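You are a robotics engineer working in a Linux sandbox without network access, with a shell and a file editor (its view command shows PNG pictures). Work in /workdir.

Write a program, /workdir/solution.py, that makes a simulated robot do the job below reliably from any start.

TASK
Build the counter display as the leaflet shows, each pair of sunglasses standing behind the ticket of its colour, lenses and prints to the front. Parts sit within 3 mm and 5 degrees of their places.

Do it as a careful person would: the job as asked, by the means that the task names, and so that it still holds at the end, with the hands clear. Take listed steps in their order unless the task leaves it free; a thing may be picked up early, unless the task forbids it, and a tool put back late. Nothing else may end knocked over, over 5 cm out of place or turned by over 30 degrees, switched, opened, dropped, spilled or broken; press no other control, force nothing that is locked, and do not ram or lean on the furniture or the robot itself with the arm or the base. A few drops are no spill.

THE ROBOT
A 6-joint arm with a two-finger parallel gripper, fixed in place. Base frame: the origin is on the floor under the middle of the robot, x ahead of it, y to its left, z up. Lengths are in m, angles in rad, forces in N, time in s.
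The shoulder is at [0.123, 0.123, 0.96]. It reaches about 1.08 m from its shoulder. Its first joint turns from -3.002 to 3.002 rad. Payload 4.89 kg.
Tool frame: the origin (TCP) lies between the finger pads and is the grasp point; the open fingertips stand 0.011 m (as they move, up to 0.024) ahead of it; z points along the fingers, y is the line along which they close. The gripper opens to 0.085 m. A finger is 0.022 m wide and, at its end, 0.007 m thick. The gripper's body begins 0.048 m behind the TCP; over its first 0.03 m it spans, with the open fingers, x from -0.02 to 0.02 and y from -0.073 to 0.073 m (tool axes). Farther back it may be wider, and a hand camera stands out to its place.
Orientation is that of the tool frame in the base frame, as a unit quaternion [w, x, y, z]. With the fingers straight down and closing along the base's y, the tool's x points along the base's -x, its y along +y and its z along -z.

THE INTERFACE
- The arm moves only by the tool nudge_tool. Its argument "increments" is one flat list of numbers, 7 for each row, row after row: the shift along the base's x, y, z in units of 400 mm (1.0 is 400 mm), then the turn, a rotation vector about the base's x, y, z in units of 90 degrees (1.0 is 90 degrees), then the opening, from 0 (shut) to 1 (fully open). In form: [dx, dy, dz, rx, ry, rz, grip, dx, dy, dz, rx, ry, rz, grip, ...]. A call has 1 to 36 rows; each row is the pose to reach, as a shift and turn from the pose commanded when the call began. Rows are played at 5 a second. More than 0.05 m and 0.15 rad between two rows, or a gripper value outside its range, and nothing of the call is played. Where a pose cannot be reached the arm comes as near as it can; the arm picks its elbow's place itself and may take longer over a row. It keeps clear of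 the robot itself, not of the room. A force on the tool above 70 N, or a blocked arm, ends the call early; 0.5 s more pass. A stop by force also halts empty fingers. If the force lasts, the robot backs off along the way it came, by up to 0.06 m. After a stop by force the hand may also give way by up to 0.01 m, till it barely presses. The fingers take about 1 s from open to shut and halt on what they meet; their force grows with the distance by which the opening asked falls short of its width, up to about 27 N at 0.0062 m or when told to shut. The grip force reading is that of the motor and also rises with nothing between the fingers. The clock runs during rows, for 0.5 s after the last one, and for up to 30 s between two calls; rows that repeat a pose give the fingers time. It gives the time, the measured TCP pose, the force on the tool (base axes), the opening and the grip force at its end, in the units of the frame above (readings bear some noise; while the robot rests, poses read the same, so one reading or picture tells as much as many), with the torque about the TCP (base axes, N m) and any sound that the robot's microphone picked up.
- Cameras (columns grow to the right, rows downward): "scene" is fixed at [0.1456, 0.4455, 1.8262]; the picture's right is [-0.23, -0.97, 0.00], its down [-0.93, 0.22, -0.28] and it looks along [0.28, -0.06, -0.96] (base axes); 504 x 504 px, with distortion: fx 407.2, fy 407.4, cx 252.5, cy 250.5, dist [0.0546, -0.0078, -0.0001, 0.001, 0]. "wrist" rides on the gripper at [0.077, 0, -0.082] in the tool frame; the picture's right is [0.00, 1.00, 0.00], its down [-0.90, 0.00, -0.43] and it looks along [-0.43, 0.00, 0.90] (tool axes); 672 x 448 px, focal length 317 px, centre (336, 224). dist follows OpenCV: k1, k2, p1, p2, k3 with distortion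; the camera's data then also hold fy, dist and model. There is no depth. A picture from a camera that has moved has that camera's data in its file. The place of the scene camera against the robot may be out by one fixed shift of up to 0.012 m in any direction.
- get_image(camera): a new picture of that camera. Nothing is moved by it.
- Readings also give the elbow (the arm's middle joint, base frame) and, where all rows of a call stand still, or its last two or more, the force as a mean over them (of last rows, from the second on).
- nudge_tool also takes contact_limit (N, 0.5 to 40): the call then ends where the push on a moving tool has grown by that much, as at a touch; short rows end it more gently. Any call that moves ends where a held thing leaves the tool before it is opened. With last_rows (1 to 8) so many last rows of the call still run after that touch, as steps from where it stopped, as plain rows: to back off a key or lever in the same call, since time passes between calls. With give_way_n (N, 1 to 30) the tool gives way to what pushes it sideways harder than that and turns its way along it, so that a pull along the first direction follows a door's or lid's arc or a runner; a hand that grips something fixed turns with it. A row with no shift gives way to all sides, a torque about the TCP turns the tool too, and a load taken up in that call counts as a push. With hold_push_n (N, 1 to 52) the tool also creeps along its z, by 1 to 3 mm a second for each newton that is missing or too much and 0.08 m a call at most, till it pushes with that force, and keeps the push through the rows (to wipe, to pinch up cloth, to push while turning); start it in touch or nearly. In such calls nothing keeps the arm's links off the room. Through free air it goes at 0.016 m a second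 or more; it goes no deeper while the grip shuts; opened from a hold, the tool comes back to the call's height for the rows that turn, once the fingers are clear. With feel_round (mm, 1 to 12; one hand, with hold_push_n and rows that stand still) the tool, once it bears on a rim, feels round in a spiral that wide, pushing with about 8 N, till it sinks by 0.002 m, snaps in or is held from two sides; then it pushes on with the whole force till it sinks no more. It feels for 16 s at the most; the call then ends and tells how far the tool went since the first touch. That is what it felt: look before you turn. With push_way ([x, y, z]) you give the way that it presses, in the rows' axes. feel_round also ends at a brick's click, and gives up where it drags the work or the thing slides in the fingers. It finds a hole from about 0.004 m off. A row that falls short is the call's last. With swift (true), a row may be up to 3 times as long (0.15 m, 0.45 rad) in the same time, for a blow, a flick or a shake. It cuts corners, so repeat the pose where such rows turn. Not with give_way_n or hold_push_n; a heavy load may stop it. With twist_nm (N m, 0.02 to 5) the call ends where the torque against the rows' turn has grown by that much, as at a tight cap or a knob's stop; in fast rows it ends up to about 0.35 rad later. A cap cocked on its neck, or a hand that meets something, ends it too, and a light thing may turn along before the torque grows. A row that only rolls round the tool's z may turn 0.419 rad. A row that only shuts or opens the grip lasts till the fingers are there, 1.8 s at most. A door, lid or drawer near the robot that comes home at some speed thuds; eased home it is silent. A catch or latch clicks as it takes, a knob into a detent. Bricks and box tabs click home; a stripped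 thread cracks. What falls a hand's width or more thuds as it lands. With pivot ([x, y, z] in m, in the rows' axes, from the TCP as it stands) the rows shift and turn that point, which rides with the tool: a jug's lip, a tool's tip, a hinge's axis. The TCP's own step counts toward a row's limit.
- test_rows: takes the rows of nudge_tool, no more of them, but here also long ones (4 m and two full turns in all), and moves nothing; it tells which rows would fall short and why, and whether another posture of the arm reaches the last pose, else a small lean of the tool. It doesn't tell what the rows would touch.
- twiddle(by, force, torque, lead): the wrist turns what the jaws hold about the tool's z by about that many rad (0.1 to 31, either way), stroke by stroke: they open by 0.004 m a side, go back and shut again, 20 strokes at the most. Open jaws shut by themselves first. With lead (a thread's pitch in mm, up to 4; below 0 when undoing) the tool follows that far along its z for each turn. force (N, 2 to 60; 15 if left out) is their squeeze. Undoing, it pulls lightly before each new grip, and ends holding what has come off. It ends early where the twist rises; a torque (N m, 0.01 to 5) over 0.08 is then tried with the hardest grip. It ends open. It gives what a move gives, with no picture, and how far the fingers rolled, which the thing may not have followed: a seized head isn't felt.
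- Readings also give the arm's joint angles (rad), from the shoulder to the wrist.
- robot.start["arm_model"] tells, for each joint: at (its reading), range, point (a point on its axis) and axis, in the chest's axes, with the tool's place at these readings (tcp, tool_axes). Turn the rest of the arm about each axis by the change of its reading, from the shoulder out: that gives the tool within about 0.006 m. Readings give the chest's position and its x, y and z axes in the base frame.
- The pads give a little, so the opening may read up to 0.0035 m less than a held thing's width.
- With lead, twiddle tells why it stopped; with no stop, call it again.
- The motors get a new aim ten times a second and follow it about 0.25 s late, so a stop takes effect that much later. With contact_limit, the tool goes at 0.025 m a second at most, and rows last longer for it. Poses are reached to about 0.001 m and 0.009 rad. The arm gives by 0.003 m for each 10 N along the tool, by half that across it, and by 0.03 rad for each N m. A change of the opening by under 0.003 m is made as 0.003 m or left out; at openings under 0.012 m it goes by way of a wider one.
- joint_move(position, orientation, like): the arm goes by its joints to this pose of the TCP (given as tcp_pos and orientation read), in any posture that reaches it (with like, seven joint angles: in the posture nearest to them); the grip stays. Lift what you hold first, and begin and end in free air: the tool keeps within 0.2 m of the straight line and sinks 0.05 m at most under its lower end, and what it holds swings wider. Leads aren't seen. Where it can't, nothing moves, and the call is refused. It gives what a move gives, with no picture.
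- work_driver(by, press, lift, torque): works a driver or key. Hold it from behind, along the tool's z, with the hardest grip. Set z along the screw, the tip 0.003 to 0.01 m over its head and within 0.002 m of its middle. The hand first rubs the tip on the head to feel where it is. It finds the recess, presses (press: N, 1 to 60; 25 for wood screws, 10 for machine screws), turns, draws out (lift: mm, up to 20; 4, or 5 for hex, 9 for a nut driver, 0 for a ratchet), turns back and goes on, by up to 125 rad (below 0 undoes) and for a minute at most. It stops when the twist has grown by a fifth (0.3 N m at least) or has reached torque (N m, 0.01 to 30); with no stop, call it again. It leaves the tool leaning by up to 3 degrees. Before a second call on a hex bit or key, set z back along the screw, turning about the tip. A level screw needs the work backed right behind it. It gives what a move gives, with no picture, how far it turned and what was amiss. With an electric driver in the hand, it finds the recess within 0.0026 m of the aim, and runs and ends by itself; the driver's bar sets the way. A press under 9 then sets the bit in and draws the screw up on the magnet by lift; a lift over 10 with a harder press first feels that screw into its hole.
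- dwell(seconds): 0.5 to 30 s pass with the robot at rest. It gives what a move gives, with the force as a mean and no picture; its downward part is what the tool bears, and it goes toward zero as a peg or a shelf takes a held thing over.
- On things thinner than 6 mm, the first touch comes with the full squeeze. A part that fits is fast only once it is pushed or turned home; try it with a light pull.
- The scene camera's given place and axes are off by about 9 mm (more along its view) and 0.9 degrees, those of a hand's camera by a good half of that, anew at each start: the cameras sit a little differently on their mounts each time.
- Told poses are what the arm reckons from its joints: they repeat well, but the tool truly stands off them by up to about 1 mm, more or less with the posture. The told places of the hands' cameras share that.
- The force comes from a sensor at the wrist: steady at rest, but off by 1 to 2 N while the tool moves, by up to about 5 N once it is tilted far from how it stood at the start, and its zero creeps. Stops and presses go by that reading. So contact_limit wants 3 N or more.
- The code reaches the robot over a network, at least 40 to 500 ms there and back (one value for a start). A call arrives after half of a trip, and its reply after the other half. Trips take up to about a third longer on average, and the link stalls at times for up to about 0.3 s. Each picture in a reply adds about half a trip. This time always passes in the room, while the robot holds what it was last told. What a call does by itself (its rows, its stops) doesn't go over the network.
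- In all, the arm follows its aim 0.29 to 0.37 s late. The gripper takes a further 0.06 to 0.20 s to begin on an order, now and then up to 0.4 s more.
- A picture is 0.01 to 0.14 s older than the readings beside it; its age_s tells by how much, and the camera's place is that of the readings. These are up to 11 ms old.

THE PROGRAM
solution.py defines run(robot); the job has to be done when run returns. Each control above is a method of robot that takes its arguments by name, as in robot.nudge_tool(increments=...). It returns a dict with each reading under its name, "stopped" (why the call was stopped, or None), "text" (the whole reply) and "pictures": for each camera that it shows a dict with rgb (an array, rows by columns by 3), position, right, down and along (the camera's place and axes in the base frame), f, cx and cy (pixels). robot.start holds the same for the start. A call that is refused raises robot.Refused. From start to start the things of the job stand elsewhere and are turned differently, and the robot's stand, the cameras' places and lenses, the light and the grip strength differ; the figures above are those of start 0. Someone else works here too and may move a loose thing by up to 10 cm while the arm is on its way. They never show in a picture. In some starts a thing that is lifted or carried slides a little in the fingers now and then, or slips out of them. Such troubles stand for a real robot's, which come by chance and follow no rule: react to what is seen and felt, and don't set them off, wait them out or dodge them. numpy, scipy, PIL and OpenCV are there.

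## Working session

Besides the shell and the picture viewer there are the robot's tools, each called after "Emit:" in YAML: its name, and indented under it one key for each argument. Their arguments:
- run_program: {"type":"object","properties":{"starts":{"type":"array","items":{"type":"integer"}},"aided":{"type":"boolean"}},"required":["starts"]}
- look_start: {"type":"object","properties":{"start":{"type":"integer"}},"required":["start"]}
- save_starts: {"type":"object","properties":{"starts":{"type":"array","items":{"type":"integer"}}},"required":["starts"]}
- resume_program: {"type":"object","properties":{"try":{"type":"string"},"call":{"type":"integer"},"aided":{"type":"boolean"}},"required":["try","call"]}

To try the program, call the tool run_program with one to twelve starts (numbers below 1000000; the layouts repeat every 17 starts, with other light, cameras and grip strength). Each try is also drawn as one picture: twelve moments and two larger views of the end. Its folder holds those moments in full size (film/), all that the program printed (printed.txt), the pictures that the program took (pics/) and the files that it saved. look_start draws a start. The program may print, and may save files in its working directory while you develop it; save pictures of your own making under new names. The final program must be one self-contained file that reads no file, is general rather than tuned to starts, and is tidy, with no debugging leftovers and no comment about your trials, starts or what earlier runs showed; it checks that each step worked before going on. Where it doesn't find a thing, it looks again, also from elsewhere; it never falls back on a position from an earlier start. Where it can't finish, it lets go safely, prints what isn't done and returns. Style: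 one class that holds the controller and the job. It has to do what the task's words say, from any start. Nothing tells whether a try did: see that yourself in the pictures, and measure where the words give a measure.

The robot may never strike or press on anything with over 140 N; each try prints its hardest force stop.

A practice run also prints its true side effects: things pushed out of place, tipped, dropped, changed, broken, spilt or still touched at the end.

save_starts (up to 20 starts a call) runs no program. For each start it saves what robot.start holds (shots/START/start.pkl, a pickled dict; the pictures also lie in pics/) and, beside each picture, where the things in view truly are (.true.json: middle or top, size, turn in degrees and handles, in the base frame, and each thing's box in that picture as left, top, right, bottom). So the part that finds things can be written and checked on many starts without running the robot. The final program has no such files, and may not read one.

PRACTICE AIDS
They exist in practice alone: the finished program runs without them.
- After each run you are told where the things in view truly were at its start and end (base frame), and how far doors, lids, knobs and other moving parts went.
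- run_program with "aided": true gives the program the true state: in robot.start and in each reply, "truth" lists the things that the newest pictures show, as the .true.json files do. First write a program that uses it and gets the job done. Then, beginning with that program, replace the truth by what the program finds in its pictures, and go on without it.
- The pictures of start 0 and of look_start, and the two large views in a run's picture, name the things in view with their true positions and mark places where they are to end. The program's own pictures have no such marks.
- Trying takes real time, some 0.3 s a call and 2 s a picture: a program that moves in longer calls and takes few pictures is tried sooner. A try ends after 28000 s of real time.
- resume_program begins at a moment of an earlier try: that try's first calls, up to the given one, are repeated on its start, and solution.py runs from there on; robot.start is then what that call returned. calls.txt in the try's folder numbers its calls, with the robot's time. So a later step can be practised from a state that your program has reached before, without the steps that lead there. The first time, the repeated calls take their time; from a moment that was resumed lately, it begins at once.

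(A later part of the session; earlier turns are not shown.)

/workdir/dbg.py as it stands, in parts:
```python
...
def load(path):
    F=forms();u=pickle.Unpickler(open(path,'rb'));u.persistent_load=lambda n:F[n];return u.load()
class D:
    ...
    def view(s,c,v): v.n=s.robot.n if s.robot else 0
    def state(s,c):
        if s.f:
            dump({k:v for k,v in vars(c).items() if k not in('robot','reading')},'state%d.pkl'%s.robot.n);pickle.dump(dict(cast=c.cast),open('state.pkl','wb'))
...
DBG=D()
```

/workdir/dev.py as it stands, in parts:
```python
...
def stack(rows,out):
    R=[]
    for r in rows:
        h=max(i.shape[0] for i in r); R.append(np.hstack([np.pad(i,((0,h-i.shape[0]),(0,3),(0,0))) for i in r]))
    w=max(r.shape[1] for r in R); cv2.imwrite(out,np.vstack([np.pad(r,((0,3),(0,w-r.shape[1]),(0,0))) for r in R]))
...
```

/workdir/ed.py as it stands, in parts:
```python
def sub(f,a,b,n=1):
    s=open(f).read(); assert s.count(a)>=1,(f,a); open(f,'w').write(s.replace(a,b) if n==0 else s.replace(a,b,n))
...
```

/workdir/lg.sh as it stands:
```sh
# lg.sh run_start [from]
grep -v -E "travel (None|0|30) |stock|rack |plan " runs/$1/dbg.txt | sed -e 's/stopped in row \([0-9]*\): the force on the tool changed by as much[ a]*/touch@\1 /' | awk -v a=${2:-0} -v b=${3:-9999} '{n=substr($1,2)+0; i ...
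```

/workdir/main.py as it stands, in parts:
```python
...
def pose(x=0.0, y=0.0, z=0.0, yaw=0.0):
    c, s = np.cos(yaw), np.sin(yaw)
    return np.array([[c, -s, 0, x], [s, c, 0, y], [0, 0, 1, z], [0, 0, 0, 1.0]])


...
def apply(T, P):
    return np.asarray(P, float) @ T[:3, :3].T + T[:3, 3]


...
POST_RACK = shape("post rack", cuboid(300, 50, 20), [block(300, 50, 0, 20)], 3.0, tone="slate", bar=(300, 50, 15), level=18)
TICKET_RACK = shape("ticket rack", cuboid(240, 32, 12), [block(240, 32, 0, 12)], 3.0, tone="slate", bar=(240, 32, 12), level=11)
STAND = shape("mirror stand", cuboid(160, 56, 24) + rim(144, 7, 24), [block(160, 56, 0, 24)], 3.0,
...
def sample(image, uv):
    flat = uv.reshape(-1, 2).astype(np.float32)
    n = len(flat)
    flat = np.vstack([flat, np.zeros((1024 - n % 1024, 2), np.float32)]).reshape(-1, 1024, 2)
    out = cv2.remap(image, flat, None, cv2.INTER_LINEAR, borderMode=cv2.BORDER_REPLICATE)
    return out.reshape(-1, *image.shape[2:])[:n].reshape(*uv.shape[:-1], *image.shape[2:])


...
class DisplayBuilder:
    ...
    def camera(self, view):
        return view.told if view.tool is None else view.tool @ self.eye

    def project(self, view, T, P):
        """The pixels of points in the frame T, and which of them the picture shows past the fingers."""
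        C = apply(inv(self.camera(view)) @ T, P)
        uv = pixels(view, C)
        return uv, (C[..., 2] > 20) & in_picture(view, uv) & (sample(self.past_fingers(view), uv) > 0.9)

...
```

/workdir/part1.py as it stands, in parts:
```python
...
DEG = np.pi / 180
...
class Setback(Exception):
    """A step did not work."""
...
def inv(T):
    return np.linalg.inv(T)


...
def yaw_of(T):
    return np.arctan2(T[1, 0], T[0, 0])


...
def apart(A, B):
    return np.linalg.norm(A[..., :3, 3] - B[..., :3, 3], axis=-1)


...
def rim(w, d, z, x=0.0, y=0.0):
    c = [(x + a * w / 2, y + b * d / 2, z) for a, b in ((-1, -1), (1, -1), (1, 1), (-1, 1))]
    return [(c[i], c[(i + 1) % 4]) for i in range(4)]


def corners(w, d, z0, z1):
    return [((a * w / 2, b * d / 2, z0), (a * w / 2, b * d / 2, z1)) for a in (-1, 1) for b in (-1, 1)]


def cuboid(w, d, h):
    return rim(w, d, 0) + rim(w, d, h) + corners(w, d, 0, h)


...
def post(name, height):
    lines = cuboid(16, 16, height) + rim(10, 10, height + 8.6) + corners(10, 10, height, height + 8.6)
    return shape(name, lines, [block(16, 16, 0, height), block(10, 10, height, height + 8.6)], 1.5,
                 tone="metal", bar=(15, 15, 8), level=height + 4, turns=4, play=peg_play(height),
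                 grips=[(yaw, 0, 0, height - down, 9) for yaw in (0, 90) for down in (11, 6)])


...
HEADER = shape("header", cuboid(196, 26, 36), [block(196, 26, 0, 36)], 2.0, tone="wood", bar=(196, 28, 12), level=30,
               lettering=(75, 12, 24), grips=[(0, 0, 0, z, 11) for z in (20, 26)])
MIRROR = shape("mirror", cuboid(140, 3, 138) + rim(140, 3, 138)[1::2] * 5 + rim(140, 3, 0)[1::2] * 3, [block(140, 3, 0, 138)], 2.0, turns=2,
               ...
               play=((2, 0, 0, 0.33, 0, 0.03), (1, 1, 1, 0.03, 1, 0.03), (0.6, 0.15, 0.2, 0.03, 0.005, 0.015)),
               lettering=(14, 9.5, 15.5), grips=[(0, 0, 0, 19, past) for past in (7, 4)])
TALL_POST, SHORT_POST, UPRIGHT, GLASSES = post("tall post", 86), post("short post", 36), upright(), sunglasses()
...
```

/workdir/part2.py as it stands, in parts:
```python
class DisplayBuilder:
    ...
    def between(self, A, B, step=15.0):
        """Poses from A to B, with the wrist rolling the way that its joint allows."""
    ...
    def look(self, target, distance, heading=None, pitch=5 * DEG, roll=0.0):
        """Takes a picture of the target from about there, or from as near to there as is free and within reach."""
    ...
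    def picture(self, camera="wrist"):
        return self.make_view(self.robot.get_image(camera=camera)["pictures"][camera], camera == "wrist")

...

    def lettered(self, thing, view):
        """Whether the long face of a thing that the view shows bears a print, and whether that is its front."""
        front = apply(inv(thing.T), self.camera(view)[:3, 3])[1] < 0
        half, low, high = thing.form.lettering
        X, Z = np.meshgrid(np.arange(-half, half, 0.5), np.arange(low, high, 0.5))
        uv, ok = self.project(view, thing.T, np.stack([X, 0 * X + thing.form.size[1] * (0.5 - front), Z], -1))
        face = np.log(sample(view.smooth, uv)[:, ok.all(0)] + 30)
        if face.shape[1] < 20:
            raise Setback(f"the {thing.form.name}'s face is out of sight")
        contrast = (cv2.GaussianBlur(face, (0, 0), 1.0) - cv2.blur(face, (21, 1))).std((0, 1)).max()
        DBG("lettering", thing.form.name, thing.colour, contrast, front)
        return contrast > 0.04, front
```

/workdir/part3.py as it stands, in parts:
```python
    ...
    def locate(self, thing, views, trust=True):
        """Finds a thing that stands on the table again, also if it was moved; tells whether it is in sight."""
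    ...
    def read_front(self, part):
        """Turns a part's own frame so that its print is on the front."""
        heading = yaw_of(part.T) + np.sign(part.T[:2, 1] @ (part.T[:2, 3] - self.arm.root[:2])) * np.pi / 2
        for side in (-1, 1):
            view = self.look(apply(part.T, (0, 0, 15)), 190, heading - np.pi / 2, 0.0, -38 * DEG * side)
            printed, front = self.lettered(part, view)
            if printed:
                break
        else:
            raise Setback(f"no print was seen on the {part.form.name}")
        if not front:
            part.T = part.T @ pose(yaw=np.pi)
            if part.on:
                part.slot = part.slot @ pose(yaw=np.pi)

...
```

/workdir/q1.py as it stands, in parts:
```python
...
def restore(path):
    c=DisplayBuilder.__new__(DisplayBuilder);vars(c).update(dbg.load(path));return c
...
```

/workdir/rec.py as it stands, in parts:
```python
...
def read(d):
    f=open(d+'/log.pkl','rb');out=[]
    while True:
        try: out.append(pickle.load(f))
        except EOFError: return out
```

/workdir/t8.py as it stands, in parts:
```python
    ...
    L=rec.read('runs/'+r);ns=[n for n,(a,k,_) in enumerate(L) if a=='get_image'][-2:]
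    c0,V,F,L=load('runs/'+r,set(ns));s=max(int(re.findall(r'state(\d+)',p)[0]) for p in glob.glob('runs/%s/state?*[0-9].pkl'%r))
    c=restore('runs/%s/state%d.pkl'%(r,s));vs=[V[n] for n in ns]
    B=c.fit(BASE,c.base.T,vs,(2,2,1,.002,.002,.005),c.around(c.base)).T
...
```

```bash
cd /workdir && sed -n 370,710p part3.py; cat dbg.py; cat wrapper.py; cat mk.sh; cat sm.py
```

```text
    def fit_held(self, view, jolted=False):
        """Measures how the part sits in the fingers; tells how far it has gone.

        By its own weight it can only slide down and swing toward hanging straight; a jolt can move it any way.
        """
        part, form = self.held, self.held.form
        before, anchor, pads = self.tool @ self.grip, self.tool @ part.anchor, self.pads()
        step = 1 / np.linalg.norm(apply(inv(pads) @ anchor, form.P)[:, ::2], axis=1).max()
        weight = apply(inv(pads) @ anchor, form.boxes[0].mean(0))
        hanging = np.clip(-np.arctan2(weight[0], max(weight[2], 8)), -0.7, 0.7)
        jolted = jolted and form is not TICKET
        free = jolted or abs(hanging) > 0.1
        plain = self.in_colour(view, part.colour)
        probes = [(0, 0, 3, 0, 0, 0), (0, 0, 0, 0, 3 * step, 0)]

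        def settle(T, loose):
            sigma = (0.3, 0.5, 0.1, 0.003, 0.001, 0.003) if form is MIRROR else (0.3 + 0.4 * loose, 0.5, 0.7, 0.003, 0.003 + 0.012 * loose, 0.003)
            seen = self.fit(form, T, [view], sigma, (), pads, False)
            change = inv(pads) @ seen.T @ inv(anchor) @ pads
            seen.change = np.r_[change[:3, 3], rotvec(change)]
            seen.worth = (self.search(form, seen.T, [plain], (0,) * 6, (1,) * 6, (), pads, probes)[1]
                          - 0.02 * abs(seen.change[0]) - 0.17 * abs(seen.change[4]))
            return seen

        seen = settle(anchor, jolted)
        if form is not MIRROR:
            slides = np.arange(3 - 6 * jolted, min(24, self.headroom(part, self.tool, part.width)), 6)
            swings = 0.15 * np.arange(round(min(hanging, 0) / 0.15) - jolted, round(max(hanging, 0) / 0.15) + jolted + 1)
            moved = max((settle(self.search(form, pads @ twist((0, 0, slide, 0, swing, 0)) @ inv(pads) @ anchor, [plain],
                                            (1 * free, 0, 3, 0, 0.075 * free, 0), (1, 1, 1, 1, 1.2 * step, 1), (), pads, probes)[0], free)
                         for slide in slides for swing in swings), key=lambda t: t.worth)
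            slid = moved.worth > seen.worth + 0.08 and self.convincing(form, moved)
            DBG("held", form.name, "J" * jolted, *[(t.worth, t.good, t.change[:3], np.degrees(t.change[4])) for t in (seen, moved)[:1 + (moved.worth > seen.worth + 0.03)]], "SLID" * int(slid))
            if slid:
                seen, part.anchor = moved, inv(self.tool) @ moved.T
        DBG.fit(self, form, seen, [view], ())
        if self.convincing(form, seen):
            self.grip = inv(self.tool) @ seen.T
        part.T = self.tool @ self.grip
        return np.linalg.norm(apply(part.T, form.P) - apply(before, form.P), axis=1).max()

    def fit_placed(self, part, views):
        """Fits a part that sits on the display, near its known pose."""
        form, others = part.form, self.around(part)
        flat = form in (CRADLE, HEADER, GLASSES)
        T = self.search(form, part.T, views, (1.5, 1.5, 0, 0, 0, 0.03 * flat), (0.5, 0.5, 1, 1, 1, 0.01), others, None,
                        [(2, 0, 0, 0, 0, 0), (0, 2, 0, 0, 0, 0)])[0]
        return self.weigh(part, self.fit(form, T, views, (0.7, 0.7, 0.3, 0.008, 0.002 if flat else 0.008, 0.015), others), views)

    def fit_base(self, views):
        """Corrects the base's pose by what the views show of it; tells whether it is there."""
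        seen = self.fit(BASE, self.base.T, views, (1.5, 1.5, 0.5, 0, 0, 0.004), self.around(self.base))
        DBG("base", seen.good, seen.count, seen.x[:3], np.degrees(seen.x[5]))
        if self.convincing(BASE, seen) and seen.count >= 80:
            self.shift(self.base, seen.T)
        return self.convincing(BASE, seen)

    def measure_seat(self, seat, view):
        """The pose that a part takes in its seat, from what the picture shows of the base and of the parts beneath."""
        found = self.fit_base([view])
        goal = self.base.T @ seat.at
        offsets = []
        for below in (s for s in seat.on if s.form is not MIRROR):
            part = below.part
            seen = self.fit_placed(part, [view])
            DBG("carrier", part.form.name, seen.good, seen.count, (inv(self.base.T @ below.at) @ seen.T)[:3, 3], np.degrees(rotvec(inv(self.base.T @ below.at) @ seen.T)))
            if self.convincing(part.form, seen):
                part.T, found = seen.T, True
            if part.form is CRADLE:
                goal = part.T @ inv(below.at) @ seat.at
                goal = pose(*goal[:3, 3], yaw_of(goal))
            else:
                top = (0, 0, part.form.size[2])
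                offsets.append(apply(part.T, top) - apply(self.base.T @ below.at, top))
        if offsets:
            goal = shifted(goal, np.mean(offsets, axis=0) * (1, 1, 0))
        return goal if found else None

    def insert(self, seat, goal, offsets):
        """Lowers the held part into its seat, trying beside the aim where it lands on the rim; tells whether it went in.

        A ticket or a pair of sunglasses is not pushed, as that would tip its cradle.
        """
        form, depth, home = seat.form, seat.depth, goal @ inv(self.grip)
        floor, limit = {GLASSES: (0.3, 3), MIRROR: (-6, 3)}.get(form, (-6, 8))
        done = 30 if form is MIRROR else 0.35 * depth + 0.5
        for offset in offsets:
            aim = shifted(home, goal[:3, :2] @ offset)
            if not self.align(raised(aim, depth + 3), contact_limit=4):
                return False
            if form is TICKET:
                self.play([raised(aim, depth - 0.7)] * 3, contact_limit=3)
                DBG("insert", offset, self.tool[2, 3] - home[2, 3], self.force, (inv(goal) @ self.tool @ self.grip)[:3, 3])
                if self.let_sink():
                    return True
            else:
                heights = np.r_[np.arange(depth + 2, max(depth - 12, 8), -1.0), np.arange(depth - 12, 8, -4),
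                                np.arange(floor, min(8, depth + 2), 1.0)[::-1], floor]
                self.play([raised(aim, h) for h in heights], contact_limit=limit)
                for _ in range(2):
                    left = self.tool[2, 3] - home[2, 3]
                    if form is GLASSES or not 2 < left < depth - 1:
                        break
                    DBG("push on", left, (inv(goal) @ self.tool @ self.grip)[:2, 3])
                    self.move(raised(self.tool, floor - left), 3.0 if form is MIRROR else 1.0, contact_limit=limit + 3)
                DBG("insert", offset, self.tool[2, 3] - home[2, 3], self.force, (inv(goal) @ self.tool @ self.grip)[:3, 3])
                if self.tool[2, 3] - home[2, 3] < done:
                    return True
            self.move(raised(self.tool, max(depth + 4 - self.tool[2, 3] + home[2, 3], 3)), 4.0)
            if self.fit_held(self.picture(), True) > 1.5:
                break
        return False

    def let_sink(self):
        """Loosens the fingers round a ticket at the mouth of its slot; tells whether it sank, and takes it again if not."""
        part, self.held = self.held, None
        T = self.tool @ self.grip
        self.set_opening(part.width + 3.5)
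        view = self.in_colour(self.picture(), part.colour)
        seen, score = self.search(TICKET, raised(T, -3), [view], (0, 1.5, 5, 0.06, 0, 0), (0.5, 0.5, 0.5, 0.06, 1, 1), (), None, [(0, 0, 3, 0, 0, 0)])
        DBG("sank", T[2, 3] - seen[2, 3], score, self.gap)
        if T[2, 3] - seen[2, 3] < 2:
            self.set_opening(0)
            self.held = part
        return self.held is None

    def hover(self, goal, height, extra=0.0):
        """The tool's pose that holds the part so high over a goal, and up to so much higher as the arm reaches."""
        return self.highest(raised(goal @ inv(self.grip), height), extra)

    def lower_onto(self, goal, depth=0.0):
        """Carries the held part over a resting pose and lowers it until it touches."""
        self.travel(self.hover(goal, depth + 8, 25))
        self.fit_held(self.picture())
        self.move(raised(goal @ inv(self.grip), -6), 2.0, contact_limit=4)
        DBG("rested", self.force, (inv(goal) @ self.tool @ self.grip)[:3, 3])

    def let_go(self, part, T):
        """Opens the fingers round a part that rests at T, and lifts them clear."""
        part.T, self.held = T, None
        self.set_opening(max(part.width + 7, 13))
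        self.move(self.within_reach(raised(self.tool, self.headroom(part, self.tool, self.opening) + 18)), 8.0)

    def regrip(self, grasp):
        """Stands the held plate on the base, and takes a new hold on it with the fingers loosely round it."""
        part, rest = self.held, self.base.T @ REST @ grasp.rest
        self.lower_onto(rest)
        self.held = None
        self.set_opening(part.width + 7)
        self.move(rest @ grasp.G, 4.0, contact_limit=8)
        self.set_opening(0)
        part.T = rest
        self.take_hold(part, grasp)
        self.move(raised(self.tool, 25), 6.0)
        self.fit_held(self.picture())

    def place(self, seat, grasp):
        """Carries the held part to its seat, puts it in and lets go."""
        part = self.held
        for offsets in AIMS:
            beside = self.base.T @ pose(0, -seat.aside) @ seat.at @ grasp.turn
            self.travel(self.hover(beside, seat.depth + 8, 20))
            self.fit_held(self.picture())
            jolted = not self.move(self.hover(beside, seat.depth + 8), 5.0, contact_limit=4)
            view = self.picture()
            if self.fit_held(view, jolted) > 3 or jolted:
                self.move(self.hover(beside, seat.depth + 8), 5.0, contact_limit=4)
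                view = self.picture()
            goal = self.measure_seat(seat, view)
            if goal is None:
                self.sight(self.base)
                continue
            goal = goal @ grasp.turn
            if self.move(self.hover(goal, seat.depth + 8), 5.0, contact_limit=4) and self.insert(seat, goal, offsets):
                break
            self.move(self.within_reach(raised(self.tool, 12)), 4.0)
            self.fit_held(self.picture(), True)
        else:
            part.failed.append(grasp.G)
            raise Setback(f"the {seat.form.name} did not go into its seat")
        part.on, part.slot, part.sunk, seat.part = self.base, seat.at, seat.depth, part
        self.let_go(part, goal @ inv(grasp.turn))

    def sits_right(self, seat, views):
        """Measures a part in its seat, and tells whether it lies within the tolerance."""
        part, ideal = seat.part, self.base.T @ seat.at
        seen = self.fit_placed(part, views)
        free = max((self.fit_free(part, raised(seen.T, h), views) for h in (0, min(seat.depth, 10) / 2)), key=lambda fit: fit.worth)
        show = lambda s: (s.good, s.worth, (inv(middle(part.form, ideal)) @ middle(part.form, s.T))[:3, 3], np.degrees(rotvec(inv(ideal) @ s.T)))
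        DBG("placed", part.form.name, seen.count, show(seen), show(free))
        if free.worth > seen.worth + 0.04:
            seen = free
        if not self.convincing(part.form, seen):
            return seen.count < 20
        part.T = seen.T
        return apart(middle(part.form, ideal), middle(part.form, seen.T)) < 3.5 and angle(ideal, seen.T) < 3.5 * DEG

    def check(self, seat):
        """Looks at a part in its seat from two sides; the cradle under it is set level if it has tipped."""
        part = seat.part
        views = [self.picture(), self.look(middle(part.form, part.T)[:3, 3], 170 + part.form.size[2] / 2, self.heading, 20 * DEG)]
        self.fit_base(views)
        for below in seat.on:
            if below.form is CRADLE and not self.sits_right(below, views):
                DBG("NOTE cradle off")
        if not self.sits_right(seat, views):
            DBG("NOTE askew")

    def put_away(self):
        """Sets the held part down where it came from."""
        part = self.held
        goal = part.on.T @ part.slot if part.on else part.origin
        self.lower_onto(goal, part.sunk if part.on else 0)
        self.let_go(part, goal)

    def draw_near(self, thing, distance):
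        """Draws the base or a cradle toward the robot, with the fingertips behind the base or in the cradle's recess."""
        side = np.sign(thing.T[:2, 1] @ (self.arm.root[:2] - thing.T[:2, 3]))
        start, others = thing.T, [t for t in self.things if t is not thing]
        wall, top, depth = (-95 * side, 22, 12) if thing is self.base else (6 + 16.5 * side, 22, 4.5)
        for tilt, flip in itertools.product((10, 20, 30, 40, 50), (1, -1)):
            hook = pose(0, wall - side * (depth * np.tan(tilt * DEG) + 4), top - depth, flip * side * 90 * DEG)
            T = start @ hook @ turn("y", flip * tilt * DEG) @ DOWN @ pose(11 * flip, 0, -fingertip(60))
            way = np.array([raised(T, 35), raised(T, 15)] + [shifted(T, start[:3, 1] * side * d) for d in np.linspace(0, distance + 4, 8)])
            if self.reaches(way, 3).all() and self.clearance(way, 60, others).min() > 3:
                break
        else:
            raise Setback(f"the {thing.form.name} cannot be drawn within reach")
        DBG("draw", distance, tilt, flip)
        self.travel(way[0], 60.0)
        seen = self.fit(thing.form, start, [self.picture()], (2, 2, 0.3, 0, 0, 0.02), self.around(thing))
        if not self.convincing(thing.form, seen):
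            raise Setback(f"the {thing.form.name} is no longer where it was")
        way = seen.T @ inv(start) @ way
        self.move(way[2], 3.0, contact_limit=5)
        self.move(way[-1], 4.0, contact_limit=25)
        DBG("drawn", self.force, (inv(way[-1]) @ self.tool)[:3, 3])
        self.shift(thing, seen.T @ pose(0, side * distance))
        self.move(shifted(self.tool, start[:3, 1] * side * -3), 3.0)
        self.move(self.within_reach(raised(self.tool, 45)), 8.0)

    def bring_base_within_reach(self):
        """Draws the base nearer, by less than 5 cm, where the arm cannot lift a part over its seat."""
        origin = self.base.T
        for _ in range(3):
            spare = min(self.posture(np.array([raised(self.base.T @ seat.at @ G, seat.depth + 8) for cost, G, _ in
                                               self.grasps(seat.form) if cost < 4])).spare.max() for seat in self.seats[:4])
            distance = min(14 - 1.1 * spare, 46 - apart(origin, self.base.T))
            DBG("spare", spare)
            if spare > 8 or distance < 3:
                return
            self.draw_near(self.base, distance)
            self.sight(self.base)

    def bring_cradle_within_reach(self, part, seat):
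        side = np.sign(part.T[:2, 1] @ (self.arm.root[:2] - part.T[:2, 3]))
        start = part.T
        for distance in range(15, 200, 15):
            part.T = start @ pose(0, side * distance)
            if self.plan_grasp(part, seat):
                break
        part.T = start
        self.draw_near(part, distance + 8)

    def choose_part(self, seat):
        """The part for a seat, such that the parts left over suit the seats left over."""
        parts = [t for t in self.things if t.form is seat.form and t.colour == seat.colour and all(s.part is not t for s in self.seats)]
        seats = [seat] + [s for s in self.seats if s.form is seat.form and s.colour == seat.colour and not s.part and s is not seat]
        if len(parts) == 1 or seat.form is not CRADLE or any(t.astray for t in parts):
            return min(parts, key=lambda t: (not t.astray, self.radius(t.T)))
        costs = [[getattr(self.plan_grasp(part, s), "cost", 100 + 50 * (s is seat)) for part in parts] for s in seats]
        DBG("NOTE costs", np.array(costs))
        return parts[linear_sum_assignment(costs)[1][0]]

    def fill(self, seat):
        """Brings a part of the right kind to a seat."""
        part = self.choose_part(seat)
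        DBG("=====", seat.form.name, seat.colour, seat.at[:3, 3])
        DBG.state(self)
        if part.astray:
            self.recover(part)
        else:
            self.sight(part)
        if part.form.lettering:
            self.read_front(part)
        grasp = self.plan_grasp(part, seat)
        if grasp is None and part.form is CRADLE:
            self.bring_cradle_within_reach(part, seat)
            self.sight(part)
            grasp = self.plan_grasp(part, seat)
        part.origin = part.T
        if grasp is None and part.form is MIRROR:
            first = self.plan_grasp(part, Record(at=REST, on=[], depth=0))
            if first:
                self.pick(part, first)
                part.T = self.base.T @ REST @ first.turn
                grasp = self.plan_grasp(part, seat, first.G[:3, 1])
                grasp.rest = first.turn
                self.regrip(grasp)
        elif grasp:
            self.pick(part, grasp)
        if grasp is None:
            raise Setback(f"no grasp was found for the {part.form.name}")
        self.place(seat, grasp)
        self.check(seat)

    def inspect(self):
        for swing in (-45, 45):
            self.look(apply(self.base.T, (0, 0, 80)), 330, self.heading + swing * DEG, 45 * DEG)

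    def build(self):
        try:
            if not self.seats:
                self.take_stock()
                DBG.state(self)
            if not self.seats[0].part:
                self.bring_base_within_reach()
            for seat in self.seats:
                for attempt in range(4):
                    try:
                        if not seat.part and all(s.part for s in seat.on):
                            self.fill(seat)
                        break
                    except Setback as setback:
                        DBG("SETBACK", setback)
                        if self.held:
                            self.put_away()
                else:
                    print("Not done:", seat.form.name)
            DBG.state(self)
            self.inspect()
        except Setback as setback:
            print("Not done:", setback)


def run(robot):
    DisplayBuilder(robot).build()
import numpy as np,pickle,time,io
def forms():
    import main
    return {f.name:f for f in vars(main).values() if isinstance(f,main.Record) and hasattr(f,'P')}
def dump(obj,path):
    F={id(f):n for n,f in forms().items()}
    p=pickle.Pickler(open(path,'wb'));p.persistent_id=lambda o:F.get(id(o));p.dump(obj)
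def load(path):
    F=forms();u=pickle.Unpickler(open(path,'rb'));u.persistent_load=lambda n:F[n];return u.load()
class D:
    f=None;robot=None;fits=None;echo=False
    def start(s,robot): s.f=open('dbg.txt','w');s.robot=robot;s.fits=open('fits.pkl','wb');s.t=time.time()
    def fmt(s,x):
        if isinstance(x,np.ndarray): return '['+' '.join(s.fmt(v) for v in x)+']'
        if isinstance(x,(list,tuple)): return '('+' '.join(s.fmt(v) for v in x)+')'
        if isinstance(x,(float,np.floating)): return ('%.2f'%x if abs(x)<10 else '%.1f'%x)
        return str(x)
    def __call__(s,*a):
        t='#%d '%(s.robot.n if s.robot else 0)+' '.join(s.fmt(x) for x in a)
        if s.f: s.f.write(t+'\n');s.f.flush()
        if s.echo: print(t)
    def move(s,c,goal,options):
        r=c.reading
        snd=[l[:90] for l in r['text'].split('\n') if 'reach' in l or 'sound' in l or 'heard' in l]
        if r['stopped'] or snd: s('  move',str(r['stopped'])[:60],c.tool[:3,3]-goal[:3,3],'gap',c.gap,'F',c.force,snd)
    def view(s,c,v): v.n=s.robot.n if s.robot else 0
    def state(s,c):
        if s.f:
            dump({k:v for k,v in vars(c).items() if k not in('robot','reading')},'state%d.pkl'%s.robot.n);pickle.dump(dict(cast=c.cast),open('state.pkl','wb'))
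    def fit(s,c,form,res,views,others):
        if s.fits: pickle.dump(dict(n=s.robot.n,form=form.name,T=res.T,good=res.good,count=res.count,eye=c.eye,views=[v.n for v in views],others=[(o.form.name,o.T) for o in others]),s.fits);s.fits.flush()
DBG=D()
import sys,os; sys.path.insert(0,'/workdir')
import main,dbg
from rec import Rec
def run(robot):
    robot=Rec(robot); dbg.DBG.start(robot)
    if os.path.exists('/workdir/resume.txt'):
        c=main.DisplayBuilder.__new__(main.DisplayBuilder)
        vars(c).update(dbg.load('/workdir/'+open('/workdir/resume.txt').read().strip()));c.robot=robot
        c.take_reading(robot.dwell(seconds=0.5));c.build()
    else: main.run(robot)
cat /workdir/part1.py /workdir/part2.py /workdir/part3.py > /workdir/main.py
# sm.py run... : only the unusual
import sys,re,glob,numpy as np,rec
from main import pose,apply,inv,DEG
def nums(s): return [float(x) for x in re.findall(r'-?\d+\.?\d*',s)]
SEAT={'ticket':[(x,y-25.5,z+27) for x in(-85,85) for y,z in((-56,42),(16,92))],'cradle':[(x,y-6,z+11) for x in(-85,85) for y,z in((-56,42),(16,92))],'sunglasses':[(x,y,z+39.7) for x in(-85,85) for y,z in((-56,42),(16,92))],
 'upright':[(-75,74,89),(75,74,89)],'acrylic mirror':[(0,74,91)],'tall post':[(-85,16,54),(85,16,54)],'short post':[(-85,-56,29),(85,-56,29)]}
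def score(d):
    L=rec.read(d);seen={};B=None
    for a,k,r in L[-14:]:
        tr=r.get('truth') or [];tr=tr['things'] if isinstance(tr,dict) else tr
        for t in tr:
            if 'display base' in t['name']: B=pose(t['centre'][0]*1000,t['centre'][1]*1000,740,t['yaw']*DEG);by=t['yaw']
        for t in tr:
            kind=[k for k in SEAT if k in t['name']]
            if kind and B is not None:
                p=apply(inv(B),np.array(t['centre'])*1000);e=p-np.array(SEAT[kind[0]]);i=np.argmin(np.linalg.norm(e,axis=1))
                sym={'upright':180,'acrylic mirror':180,'tall post':90,'short post':90}.get(kind[0],360)
                seen[(t['name'],i if kind[0] not in('ticket','sunglasses') else 0)]=(e[i],(t['yaw']-by+sym/2)%sym-sym/2,t.get('tilt',0))
    bad=['%s %s yaw%.0f tilt%s'%(k[0],np.round(e,0),y,t) for k,(e,y,t) in seen.items() if np.linalg.norm(e)>2.6 or abs(y)>3 or t>2]
    if seen: print('  truth n=%d bad=%d'%(len(seen),len(bad)),'; '.join(bad[:3]))
if __name__=='__main__':
  for d in [d for a in sys.argv[1:] for d in sorted(glob.glob('runs/'+a+'*'))]:
    print('==',d[5:],open(d+'/printed.txt').read().strip()[-300:].replace('\n',' | '));cur='';ins=[];out=[]
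    def flush():
        global ins,out
        if len(ins)>1 or out: print(' ',cur,'ins',' '.join(ins[:9]),'|',' | '.join(out)[:420])
        ins=[];out=[]
    last=''
    for l in open(d+'/dbg.txt'):
        l=l.strip();w=l.split()
        if len(w)<2: continue
        if '=====' in l: flush();cur=w[0]+' '+' '.join(x for x in w[2:4] if x!='None' and x[0]!='[')
        elif w[1]=='insert': ins.append('%.0f'%nums(l.split(')')[1])[0])
        elif w[1]=='sank':
            if not 4.5<float(w[2])<8: out.append(l)
        elif 'SLID' in l: v=nums(l.split('(')[-1]);out.append('%s slid%s x%.1f z%.1f r%.0f g%.2f'%(w[0],'J' if ' J ' in l else '',v[2],v[4],v[5],v[1]))
        elif w[1]=='placed': last=l
        elif 'NOTE askew' in l or 'NOTE cradle' in l: out.append(last)
        elif w[1] in('SETBACK','moved?','draw','NOTE') and 'costs' not in l: out.append(l[:200 if 'recover' in l else 90])
        elif w[1]=='travel' and nums(l.split(None,4)[4])[0]<-2: out.append(l)
    flush();score(d)
```

```bash
cd /workdir && sh lg.sh 018_start37 200 230 | cut -c1-220; cat viz.py; cat tr.py; python3 viz.py runs/018_start37 2 4 207 211 213 217 219 222 224 && echo ok
```

```text
#200   move touch@24 [-0.40 -0.13 6.51] gap 15.8 F [0.30 0.40 0.20] ()
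#200 insert (0 0) 0.51 [0.30 0.40 0.20] [-0.22 -0.38 0.51]
#205 base 0.78 330 [-0.04 -0.14 0.10] -0.03
#205 placed short post 241 (0.87 0.56 [-0.10 -0.35 0.12] [-0.05 -0.03 -0.17]) (0.87 0.57 [-0.09 -0.56 2.07] [2.66 0.04 -0.10])
#205 ===== short post None [85.0 -56.0 6.00]
#205 travel 70 0 30.6 [46.6 60.0]
#207 moved? short post None 0.37 178 ()
#209 moved? short post None 0.42 177 ()
#211 grasp 21.2 [-11.5 0.00 40.3] 48.0 38.0
#213 pregrasp 0.77 102  [-0.66 -0.02 -0.05] [0.00 0.00 -2.26]
#216 gripped 15.8 16.0 [1.80 0.90 -0.90] [1.17 -0.15 0.45]
#217 anchor 0.54 70 [0.10 0.30 -0.00] -0.01
#219 held short post  (0.24 0.44 [0.08 0.02 -0.01] 0.01) (0.33 0.58 [0.59 -0.07 -0.47] 8.56) SLID
#220 travel 120 0 1.50 [23.0 17.4]
#222 held short post  (0.39 0.50 [0.04 0.05 0.15] -0.01) 
#224 held short post  (0.39 0.56 [0.02 0.03 0.11] -0.00) 
#224 base 0.91 134 [-0.15 -0.79 -0.07] 0.04
#226 align [-0.26 0.52 -0.12]
#227 align [0.44 -0.38 -0.22]
#228 align [-0.36 -0.18 0.68]
#229 align [-0.56 0.32 -0.12]
#230   move touch@16 [1.44 -0.88 13.7] gap 15.8 F [3.30 -1.30 -1.30] ()
#230 push on 7.68 [2.18 0.31]
import sys,pickle,glob,numpy as np,cv2
import main,rec
from main import *
from dev import stack
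np.set_printoptions(suppress=True,precision=2,linewidth=200)
FORMS={f.name:f for f in vars(main).values() if isinstance(f,Record) and hasattr(f,'P')}
class R: pass
def rundir(s): return s if '/' in str(s) else sorted(glob.glob('runs/*_start%s'%s))[-1]
def load(s,want=None):
    d=rundir(s);L=rec.read(d);r=R();r.start=L[0][2];c=DisplayBuilder(r);V={}
    for n,(name,kw,res) in enumerate(L[1:],1):
        if name=='get_image':
            if want is None or n in want:
                cam=kw['camera'];V[n]=c.make_view(res['pictures'][cam],cam=='wrist');V[n].n=n
        elif 'tcp_pos' in res: c.take_reading(res)
    F=[];f=open(d+'/fits.pkl','rb')
    try:
        while True: F.append(pickle.load(f))
    except EOFError: pass
    c.eye=F[-1]['eye'];c.table=740.
    try: c.cast=pickle.load(open(d+'/state.pkl','rb'))['cast']
    except Exception: pass
    return c,V,F,L
def overlay(c,v,items,s=2,crop=None):
    im=cv2.resize(np.clip(v.rgb[...,::-1]*min(2,215/np.percentile(v.rgb,97)),0,255).astype(np.uint8),None,fx=s,fy=s,interpolation=cv2.INTER_CUBIC);U=[np.zeros((0,2))]
    for k,(m,T,others) in enumerate(items):
        uv=c.visible(v,m,T,others).uv
        U.append(uv)
        for p in uv: cv2.circle(im,tuple(np.clip(np.round(((p+.5)*s-.5)*16),-99999,99999).astype(int)),12,[(0,0,255),(0,255,0),(255,0,255),(255,255,0)][k%4],-1,cv2.LINE_AA,4)
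    U=np.vstack(U)
    if crop is not None and len(U):
        a=(np.maximum(U.min(0)-crop,0)*s).astype(int);b=((U.max(0)+crop)*s).astype(int);im=im[a[1]:b[1],a[0]:b[0]]
    im=np.ascontiguousarray(im[::-1,::-1]);cv2.putText(im,str(v.n),(3,14),0,.5,(0,255,255));return im
def items(F,n,only=None):
    return [(f.get('mouth') or FORMS[f['form']],f['T'],[Record(form=FORMS[a],T=T) for a,T in f['others']]) for f in F if f['n']==n and f['views'][-1]==n and (only is None or only in f['form'])]
if __name__=='__main__':
    # viz.py start scale percol n n n ...   (n:form crops to that form; n: draws nothing)
    s,per=float(sys.argv[2]),int(sys.argv[3]);specs=[a.split(':') for a in sys.argv[4:]]
    c,V,F,L=load(sys.argv[1],{int(a[0]) for a in specs})
    ims=[overlay(c,V[int(a[0])],items(F,int(a[0]),(a[1] or '-') if len(a)>1 else None),s,25 if len(a)>1 else None) for a in specs]
    stack([ims[i:i+per] for i in range(0,len(ims),per)],'v/a.png')
# tr.py run name n... : truth of things whose name contains 'name', in the base's frame
import sys,rec,numpy as np
from main import pose,apply,inv,DEG
np.set_printoptions(suppress=True,precision=1)
L=rec.read('runs/'+sys.argv[1]);B=None;want=set(map(int,sys.argv[3:]))
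for n,(a,k,r) in enumerate(L):
    tr=r.get('truth') or [];tr=tr['things'] if isinstance(tr,dict) else tr
    for t in tr:
        if 'display base' in t['name']: B=pose(t['centre'][0]*1000,t['centre'][1]*1000,740,t['yaw']*DEG);by=t['yaw']
    if n in want:
        for t in tr:
            if any(x in t['name'] for x in sys.argv[2].split(',')):
                p=apply(inv(B),np.array(t['centre'])*1000)
                print(n,t['name'],p,'yaw %.1f'%((t['yaw']-by+180)%360-180),'tilt',t.get('tilt',0))
ok
```

```bash
cd /workdir && python3 viz.py runs/018_start37 3 4 207:short 211:short 213:short 217:short 219:short 222:short 224:short && python3 -c "
from PIL import Image;print(Image.open('/workdir/v/a.png').size)"; python3 tr.py 018_start37 "short post" 207 211 213 217 219 222 224
```

```text
(1279, 1196)
207 short post [-83.9 -56.6  29. ] yaw -90.0 tilt 0
207 short post [374.4 186.2  23. ] yaw -160.0 tilt 0
211 short post [-83.9 -56.6  29. ] yaw -90.0 tilt 0
211 short post [374.4 186.2  23. ] yaw -160.0 tilt 0
213 short post [-83.9 -56.6  29. ] yaw -90.0 tilt 0
213 short post [374.4 186.2  23. ] yaw -160.0 tilt 0
217 short post [-83.9 -56.6  29. ] yaw -90.0 tilt 0
217 short post [374.4 186.2  23. ] yaw -161.0 tilt 0
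219 short post [-83.9 -56.6  29. ] yaw -90.0 tilt 0
219 short post [374.4 186.2  52. ] yaw -161.0 tilt 0
222 short post [-83.9 -56.6  29. ] yaw -90.0 tilt 0
222 short post [ 85.1 -55.8  72. ] yaw -180.0 tilt 9
224 short post [-83.9 -56.6  29. ] yaw -90.0 tilt 0
224 short post [ 85.8 -55.1  52. ] yaw -180.0 tilt 9
```

View /workdir/v/a.png

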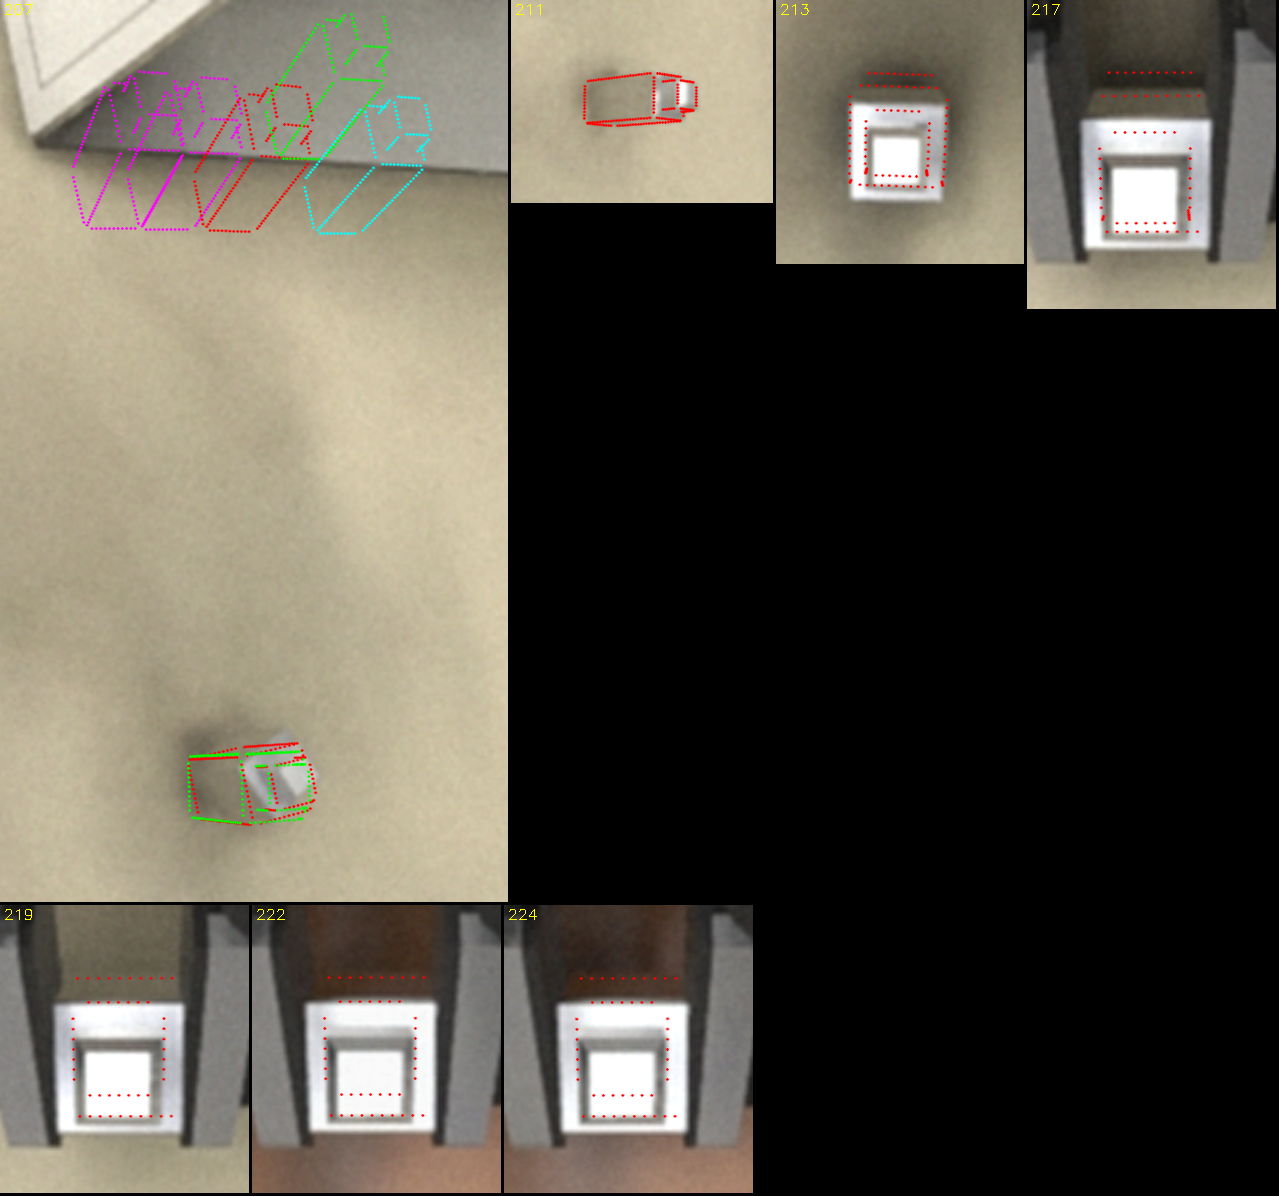

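```bash
cd /workdir && for p in 1 2 3; do cp part$p.py p${p}_v6.py; done; ls runs | tr '\n' ' '; grep -h "lettering" runs/01[5-8]*/dbg.txt | awk '{print $3,$(NF-1),$NF}' | tr '\n' ';' | cut -c1-2500; cat q1.py | head -30
```

```text
002_start1 003_start1 004_start1 005_start0 005_start1 005_start11 005_start2 005_start3 005_start4 006_start17 006_start18 006_start19 006_start20 006_start21 006_start22 006_start23 006_start24 006_start25 007_start23 008_start23 009_start23 010_start36 010_start40 011_start36 011_start40 011_start41 011_start42 012_start36 012_start40 012_start41 012_start42 013_start36 014_start36 015_start42 016_start40 016_start41 016_start42 017_start34 017_start35 017_start36 017_start37 017_start38 017_start39 017_start42 017_start45 018_start34 018_start35 018_start36 018_start37 header 0.02 True;ticket 0.16 False;ticket 0.10 False;ticket 0.06 False;ticket 0.08 False;header 0.17 False;ticket 0.15 True;ticket 0.11 True;ticket 0.05 True;ticket 0.09 True;header 0.15 False;header 0.01 True;header 0.01 False;ticket 0.10 True;ticket 0.10 True;header 0.01 True;header 0.16 True;ticket 0.06 True;ticket 0.10 True;ticket 0.07 True;ticket 0.05 True;header 0.16 False;ticket 0.09 True;ticket 0.10 True;ticket 0.01 True;ticket 0.08 True;header 0.16 False;ticket 0.07 False;ticket 0.13 False;ticket 0.08 False;ticket 0.09 False;header 0.01 True;header 0.06 False;ticket 0.13 False;ticket 0.08 False;ticket 0.05 False;ticket 0.09 False;header 0.01 True;header 0.06 False;ticket 0.11 True;ticket 0.04 True;ticket 0.02 True;ticket 0.01 False;ticket 0.06 True;ticket 0.03 True;ticket 0.03 False;ticket 0.01 True;ticket 0.03 False;ticket 0.01 True;ticket 0.03 False;ticket 0.01 True;ticket 0.03 False;header 0.01 False;header 0.05 True;ticket 0.11 True;ticket 0.10 True;ticket 0.04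 True;ticket 0.09 True;header 0.01 True;header 0.03 False;header 0.01 True;header 0.04 False;header 0.01 True;header 0.03 False;header 0.01 True;header 0.04 False;ticket 0.11 True;ticket 0.07 True;
from viz import *
import dbg
def restore(path):
    c=DisplayBuilder.__new__(DisplayBuilder);vars(c).update(dbg.load(path));return c
if __name__=='__main__':
    c=restore('runs/010_start36/state95.pkl');part=[t for t in c.things if t.form is MIRROR][0];seat=c.seats[2]
    print(c.radius(part.T),part.T)
    for cost,G,w in c.grasps(MIRROR)[:40]:
        goal=c.base.T@seat.at
        print('%.1f'%cost,G[:3,3],'%.0f'%np.degrees(np.arccos(-G[2,2])),[ (round(float(c.posture(T).spare)),round(float(c.posture(T).roll),1)) for T in (part.T@G,raised(part.T@G,48),raised(goal@G,158),raised(goal@pose(yaw=np.pi)@G,158))],
          c.approach_cost(part.T@G,w+14,part,[part.on],48),[c.approach_cost(goal@pose(yaw=y)@G,w+7,part,[c.base],158) for y in (0,np.pi)])
```

```bash
cd /workdir && cat > t10.py <<'E'
from q1 import *
import re
def measure(c,thing,T,view):
    front = apply(inv(T), c.camera(view)[:3, 3])[1] < 0
    half, low, high = {'ticket':(13,6,23),'header':(75,8,28)}[thing.form.name]
    X, Z = np.meshgrid(np.arange(-half, half, 0.5), np.arange(low, high, 0.5))
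    uv, ok = c.project(view, T, np.stack([X, 0 * X + thing.form.size[1] * (0.5 - front), Z], -1))
    face = cv2.GaussianBlur(np.log(sample(view.smooth, uv)[:, ok.all(0)] + 30),(0,0),1.0)
    up,along=(np.linalg.norm(g,axis=2) for g in np.gradient(face,axis=(0,1)))
    rows=np.maximum(along-0.2*up,0).mean(1)
    m=np.convolve(rows,np.ones(6)/6,'valid').max()
    return m,front,face
ims=[]
for d in sorted(glob.glob('runs/01[678]*')):
    ls=[l.split() for l in open(d+'/dbg.txt') if 'lettering' in l]
    if not ls: continue
    ns=[int(l[0][1:]) for l in ls]
    c,V,F,L=load(d,set(ns));out=[]
    S=sorted(int(re.findall(r'state(\d+)',p)[0]) for p in glob.glob(d+'/state[0-9]*.pkl'))
    for n,l in zip(ns,ls):
        prev=[s for s in S if s<n]
        if not prev: continue
        k=restore(d+'/state%d.pkl'%prev[-1]);c.eye=k.eye
        t=[t for t in k.things if t.form.name==l[2] and str(t.colour)==l[3]][0]
        if t.form is TICKET:
            T=[f['T'] for f in F if f['form']=='ticket rack' and f['n']<n][-1]
            if T[:2,0]@t.on.T[:2,0]<0: T=T@pose(yaw=np.pi)
            T=T@t.slot
        else: T=[f['T'] for f in F if f['form']=='header' and f['n']<n][-1]
        m,front,face=measure(c,t,T,V[n])
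        out.append('%s%d %s>%.0f'%(l[2][0],n,l[4][1:],m*1000))
        if t.form is TICKET:
            im=cv2.resize(np.clip((np.exp(face)-30)[::-1,:,::-1]*1.3,0,255).astype(np.uint8),(104,68));im=np.ascontiguousarray(im);cv2.putText(im,'%.0f'%(m*1000),(2,12),0,.45,(255,255,255));ims.append(im)
    print(d[5:],' | '.join(out))
stack([ims[i:i+11] for i in range(0,len(ims),11)],'v/a.png')
E
python3 t10.py
```

```text
016_start40 h101 .02>10 | t300 .16>78 | t323 .10>39 | t347 .06>27 | t373 .08>63
016_start41 h117 .17>96 | t312 .15>109 | t334 .11>56 | t396 .05>41 | t419 .09>92
016_start42 h104 .15>89
017_start35 h143 .01>4
017_start36 h127 .01>3 | t296 .10>86 | t310 .10>47
017_start37 h131 .01>8
017_start38 h129 .16>90 | t363 .06>103 | t388 .10>54 | t410 .07>45 | t444 .05>91
017_start39 h116 .16>90 | t337 .09>84 | t373 .10>46 | t398 .01>49 | t422 .08>81
017_start42 h106 .16>90 | t326 .07>104 | t349 .13>52 | t371 .08>45 | t394 .09>87
018_start34 h110 .01>4 | h112 .06>37 | t415 .13>99 | t461 .08>32 | t522 .05>43 | t552 .09>84
018_start35 h135 .01>3 | h137 .06>35 | t362 .11>105 | t422 .04>45 | t482 .02>33 | t484 .01>2 | t488 .06>33 | t534 .03>107 | t536 .03>8 | t540 .01>103 | t542 .03>9 | t546 .01>105 | t548 .03>7 | t552 .01>102 | t554 .03>8
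018_start36 h120 .01>3 | h122 .05>29 | t350 .11>87 | t412 .10>45 | t491 .04>36 | t532 .09>78
018_start37 h113 .01>8 | h115 .03>18 | h119 .01>8 | h121 .04>19 | h125 .01>7 | h127 .03>18 | h131 .01>7 | h133 .04>21 | t354 .11>83 | t415 .07>43
```

View /workdir/v/a.png

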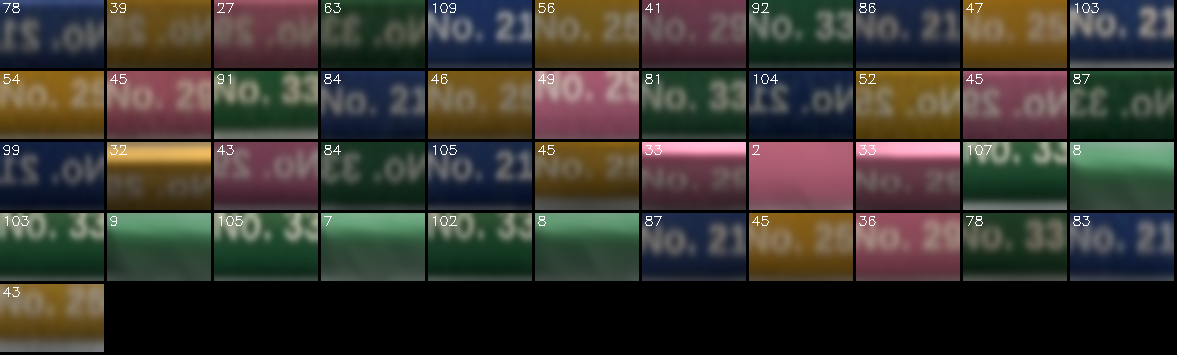

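```bash
cd /workdir && cat > e1.py <<'E'
from ed import *
sub('part1.py','''    lines = cuboid(16, 16, height) + rim(10, 10, height + 8.6) + corners(10, 10, height, height + 8.6)
''','''    top = rim(16, 16, height) + rim(10, 10, height + 8.6) + rim(7.2, 7.2, height + 10)
    lines = cuboid(16, 16, height) + top + rim(16, 16, height) + corners(10, 10, height, height + 8.6)
''')
sub('part1.py','lettering=(75, 12, 24)','lettering=(75, 8, 28)')
sub('part1.py','lettering=(14, 9.5, 15.5)','lettering=(13, 6, 23)')
between('part2.py','    def lettered(self, thing, view):','        return contrast > 0.04, front\n','@@')
s=open('part2.py').read();s=s[:s.index('@@')]+'''    def lettered(self, thing, view):
        """How strongly upright strokes show on the long face of a thing that the view sees, and whether that is its front."""
        front = apply(inv(thing.T), self.camera(view)[:3, 3])[1] < 0
        half, low, high = thing.form.lettering
        X, Z = np.meshgrid(np.arange(-half, half, 0.5), np.arange(low, high, 0.5))
        uv, ok = self.project(view, thing.T, np.stack([X, 0 * X + thing.form.size[1] * (0.5 - front), Z], -1))
        if ok.all(0).sum() < 20:
            return 0.0, front
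        face = cv2.GaussianBlur(np.log(sample(view.smooth, uv)[:, ok.all(0)] + 30), (0, 0), 1.0)
        up, along = (np.linalg.norm(slope, axis=2) for slope in np.gradient(face, axis=(0, 1)))
        contrast = np.convolve(np.maximum(along - 0.2 * up, 0).mean(1), np.ones(6) / 6, "valid").max()
        DBG("lettering", thing.form.name, thing.colour, 1000 * contrast, front)
        return contrast, front
''';open('part2.py','w').write(s)
sub('part3.py','''        for side in (-1, 1):
            view = self.look(apply(part.T, (0, 0, 15)), 190, heading - np.pi / 2, 0.0, -38 * DEG * side)
            printed, front = self.lettered(part, view)
            if printed:
                break
        else:
            raise Setback(f"no print was seen on the {part.form.name}")
        if not front:
''','''        contrast, front = self.lettered(part, self.look(apply(part.T, (0, 0, 15)), 190, heading - np.pi / 2, 0.0, 38 * DEG))
        if contrast < 0.03:
            other, side = self.lettered(part, self.look(apply(part.T, (0, 0, 15)), 190, heading - np.pi / 2, 0.0, -38 * DEG))
            if not self.locate(part.on or part, [self.picture()], trust=False) or apart(part.T, place) > 4:
                raise Setback(f"the {part.form.name} is no longer where it was")
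            front ^= contrast < max(other * (side != front), 0.014)
        if not front:
''')
sub('part3.py','''        heading = yaw_of(part.T) + np.sign(part.T[:2, 1] @ (part.T[:2, 3] - self.arm.root[:2])) * np.pi / 2
        contrast''','''        place = part.T
        heading = yaw_of(part.T) + np.sign(part.T[:2, 1] @ (part.T[:2, 3] - self.arm.root[:2])) * np.pi / 2
        contrast''')
E
cat ed.py; grep -n "def read_front" -A 18 part3.py
```

```text
def sub(f,a,b,n=1):
    s=open(f).read(); assert s.count(a)>=1,(f,a); open(f,'w').write(s.replace(a,b) if n==0 else s.replace(a,b,n))
def between(f,a,b,new):
    s=open(f).read(); i=s.index(a); j=s.index(b,i); open(f,'w').write(s[:i]+new+s[j:])
250:    def read_front(self, part):
251-        """Turns a part's own frame so that its print is on the front."""
252-        heading = yaw_of(part.T) + np.sign(part.T[:2, 1] @ (part.T[:2, 3] - self.arm.root[:2])) * np.pi / 2
253-        for side in (-1, 1):
254-            view = self.look(apply(part.T, (0, 0, 15)), 190, heading - np.pi / 2, 0.0, -38 * DEG * side)
255-            printed, front = self.lettered(part, view)
256-            if printed:
257-                break
258-        else:
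259-            raise Setback(f"no print was seen on the {part.form.name}")
260-        if not front:
261-            part.T = part.T @ pose(yaw=np.pi)
262-            if part.on:
263-                part.slot = part.slot @ pose(yaw=np.pi)
264-
265-    # ------------------------------------------------------------ handling
266-
267-    @staticmethod
268-    def grasps(form):
```

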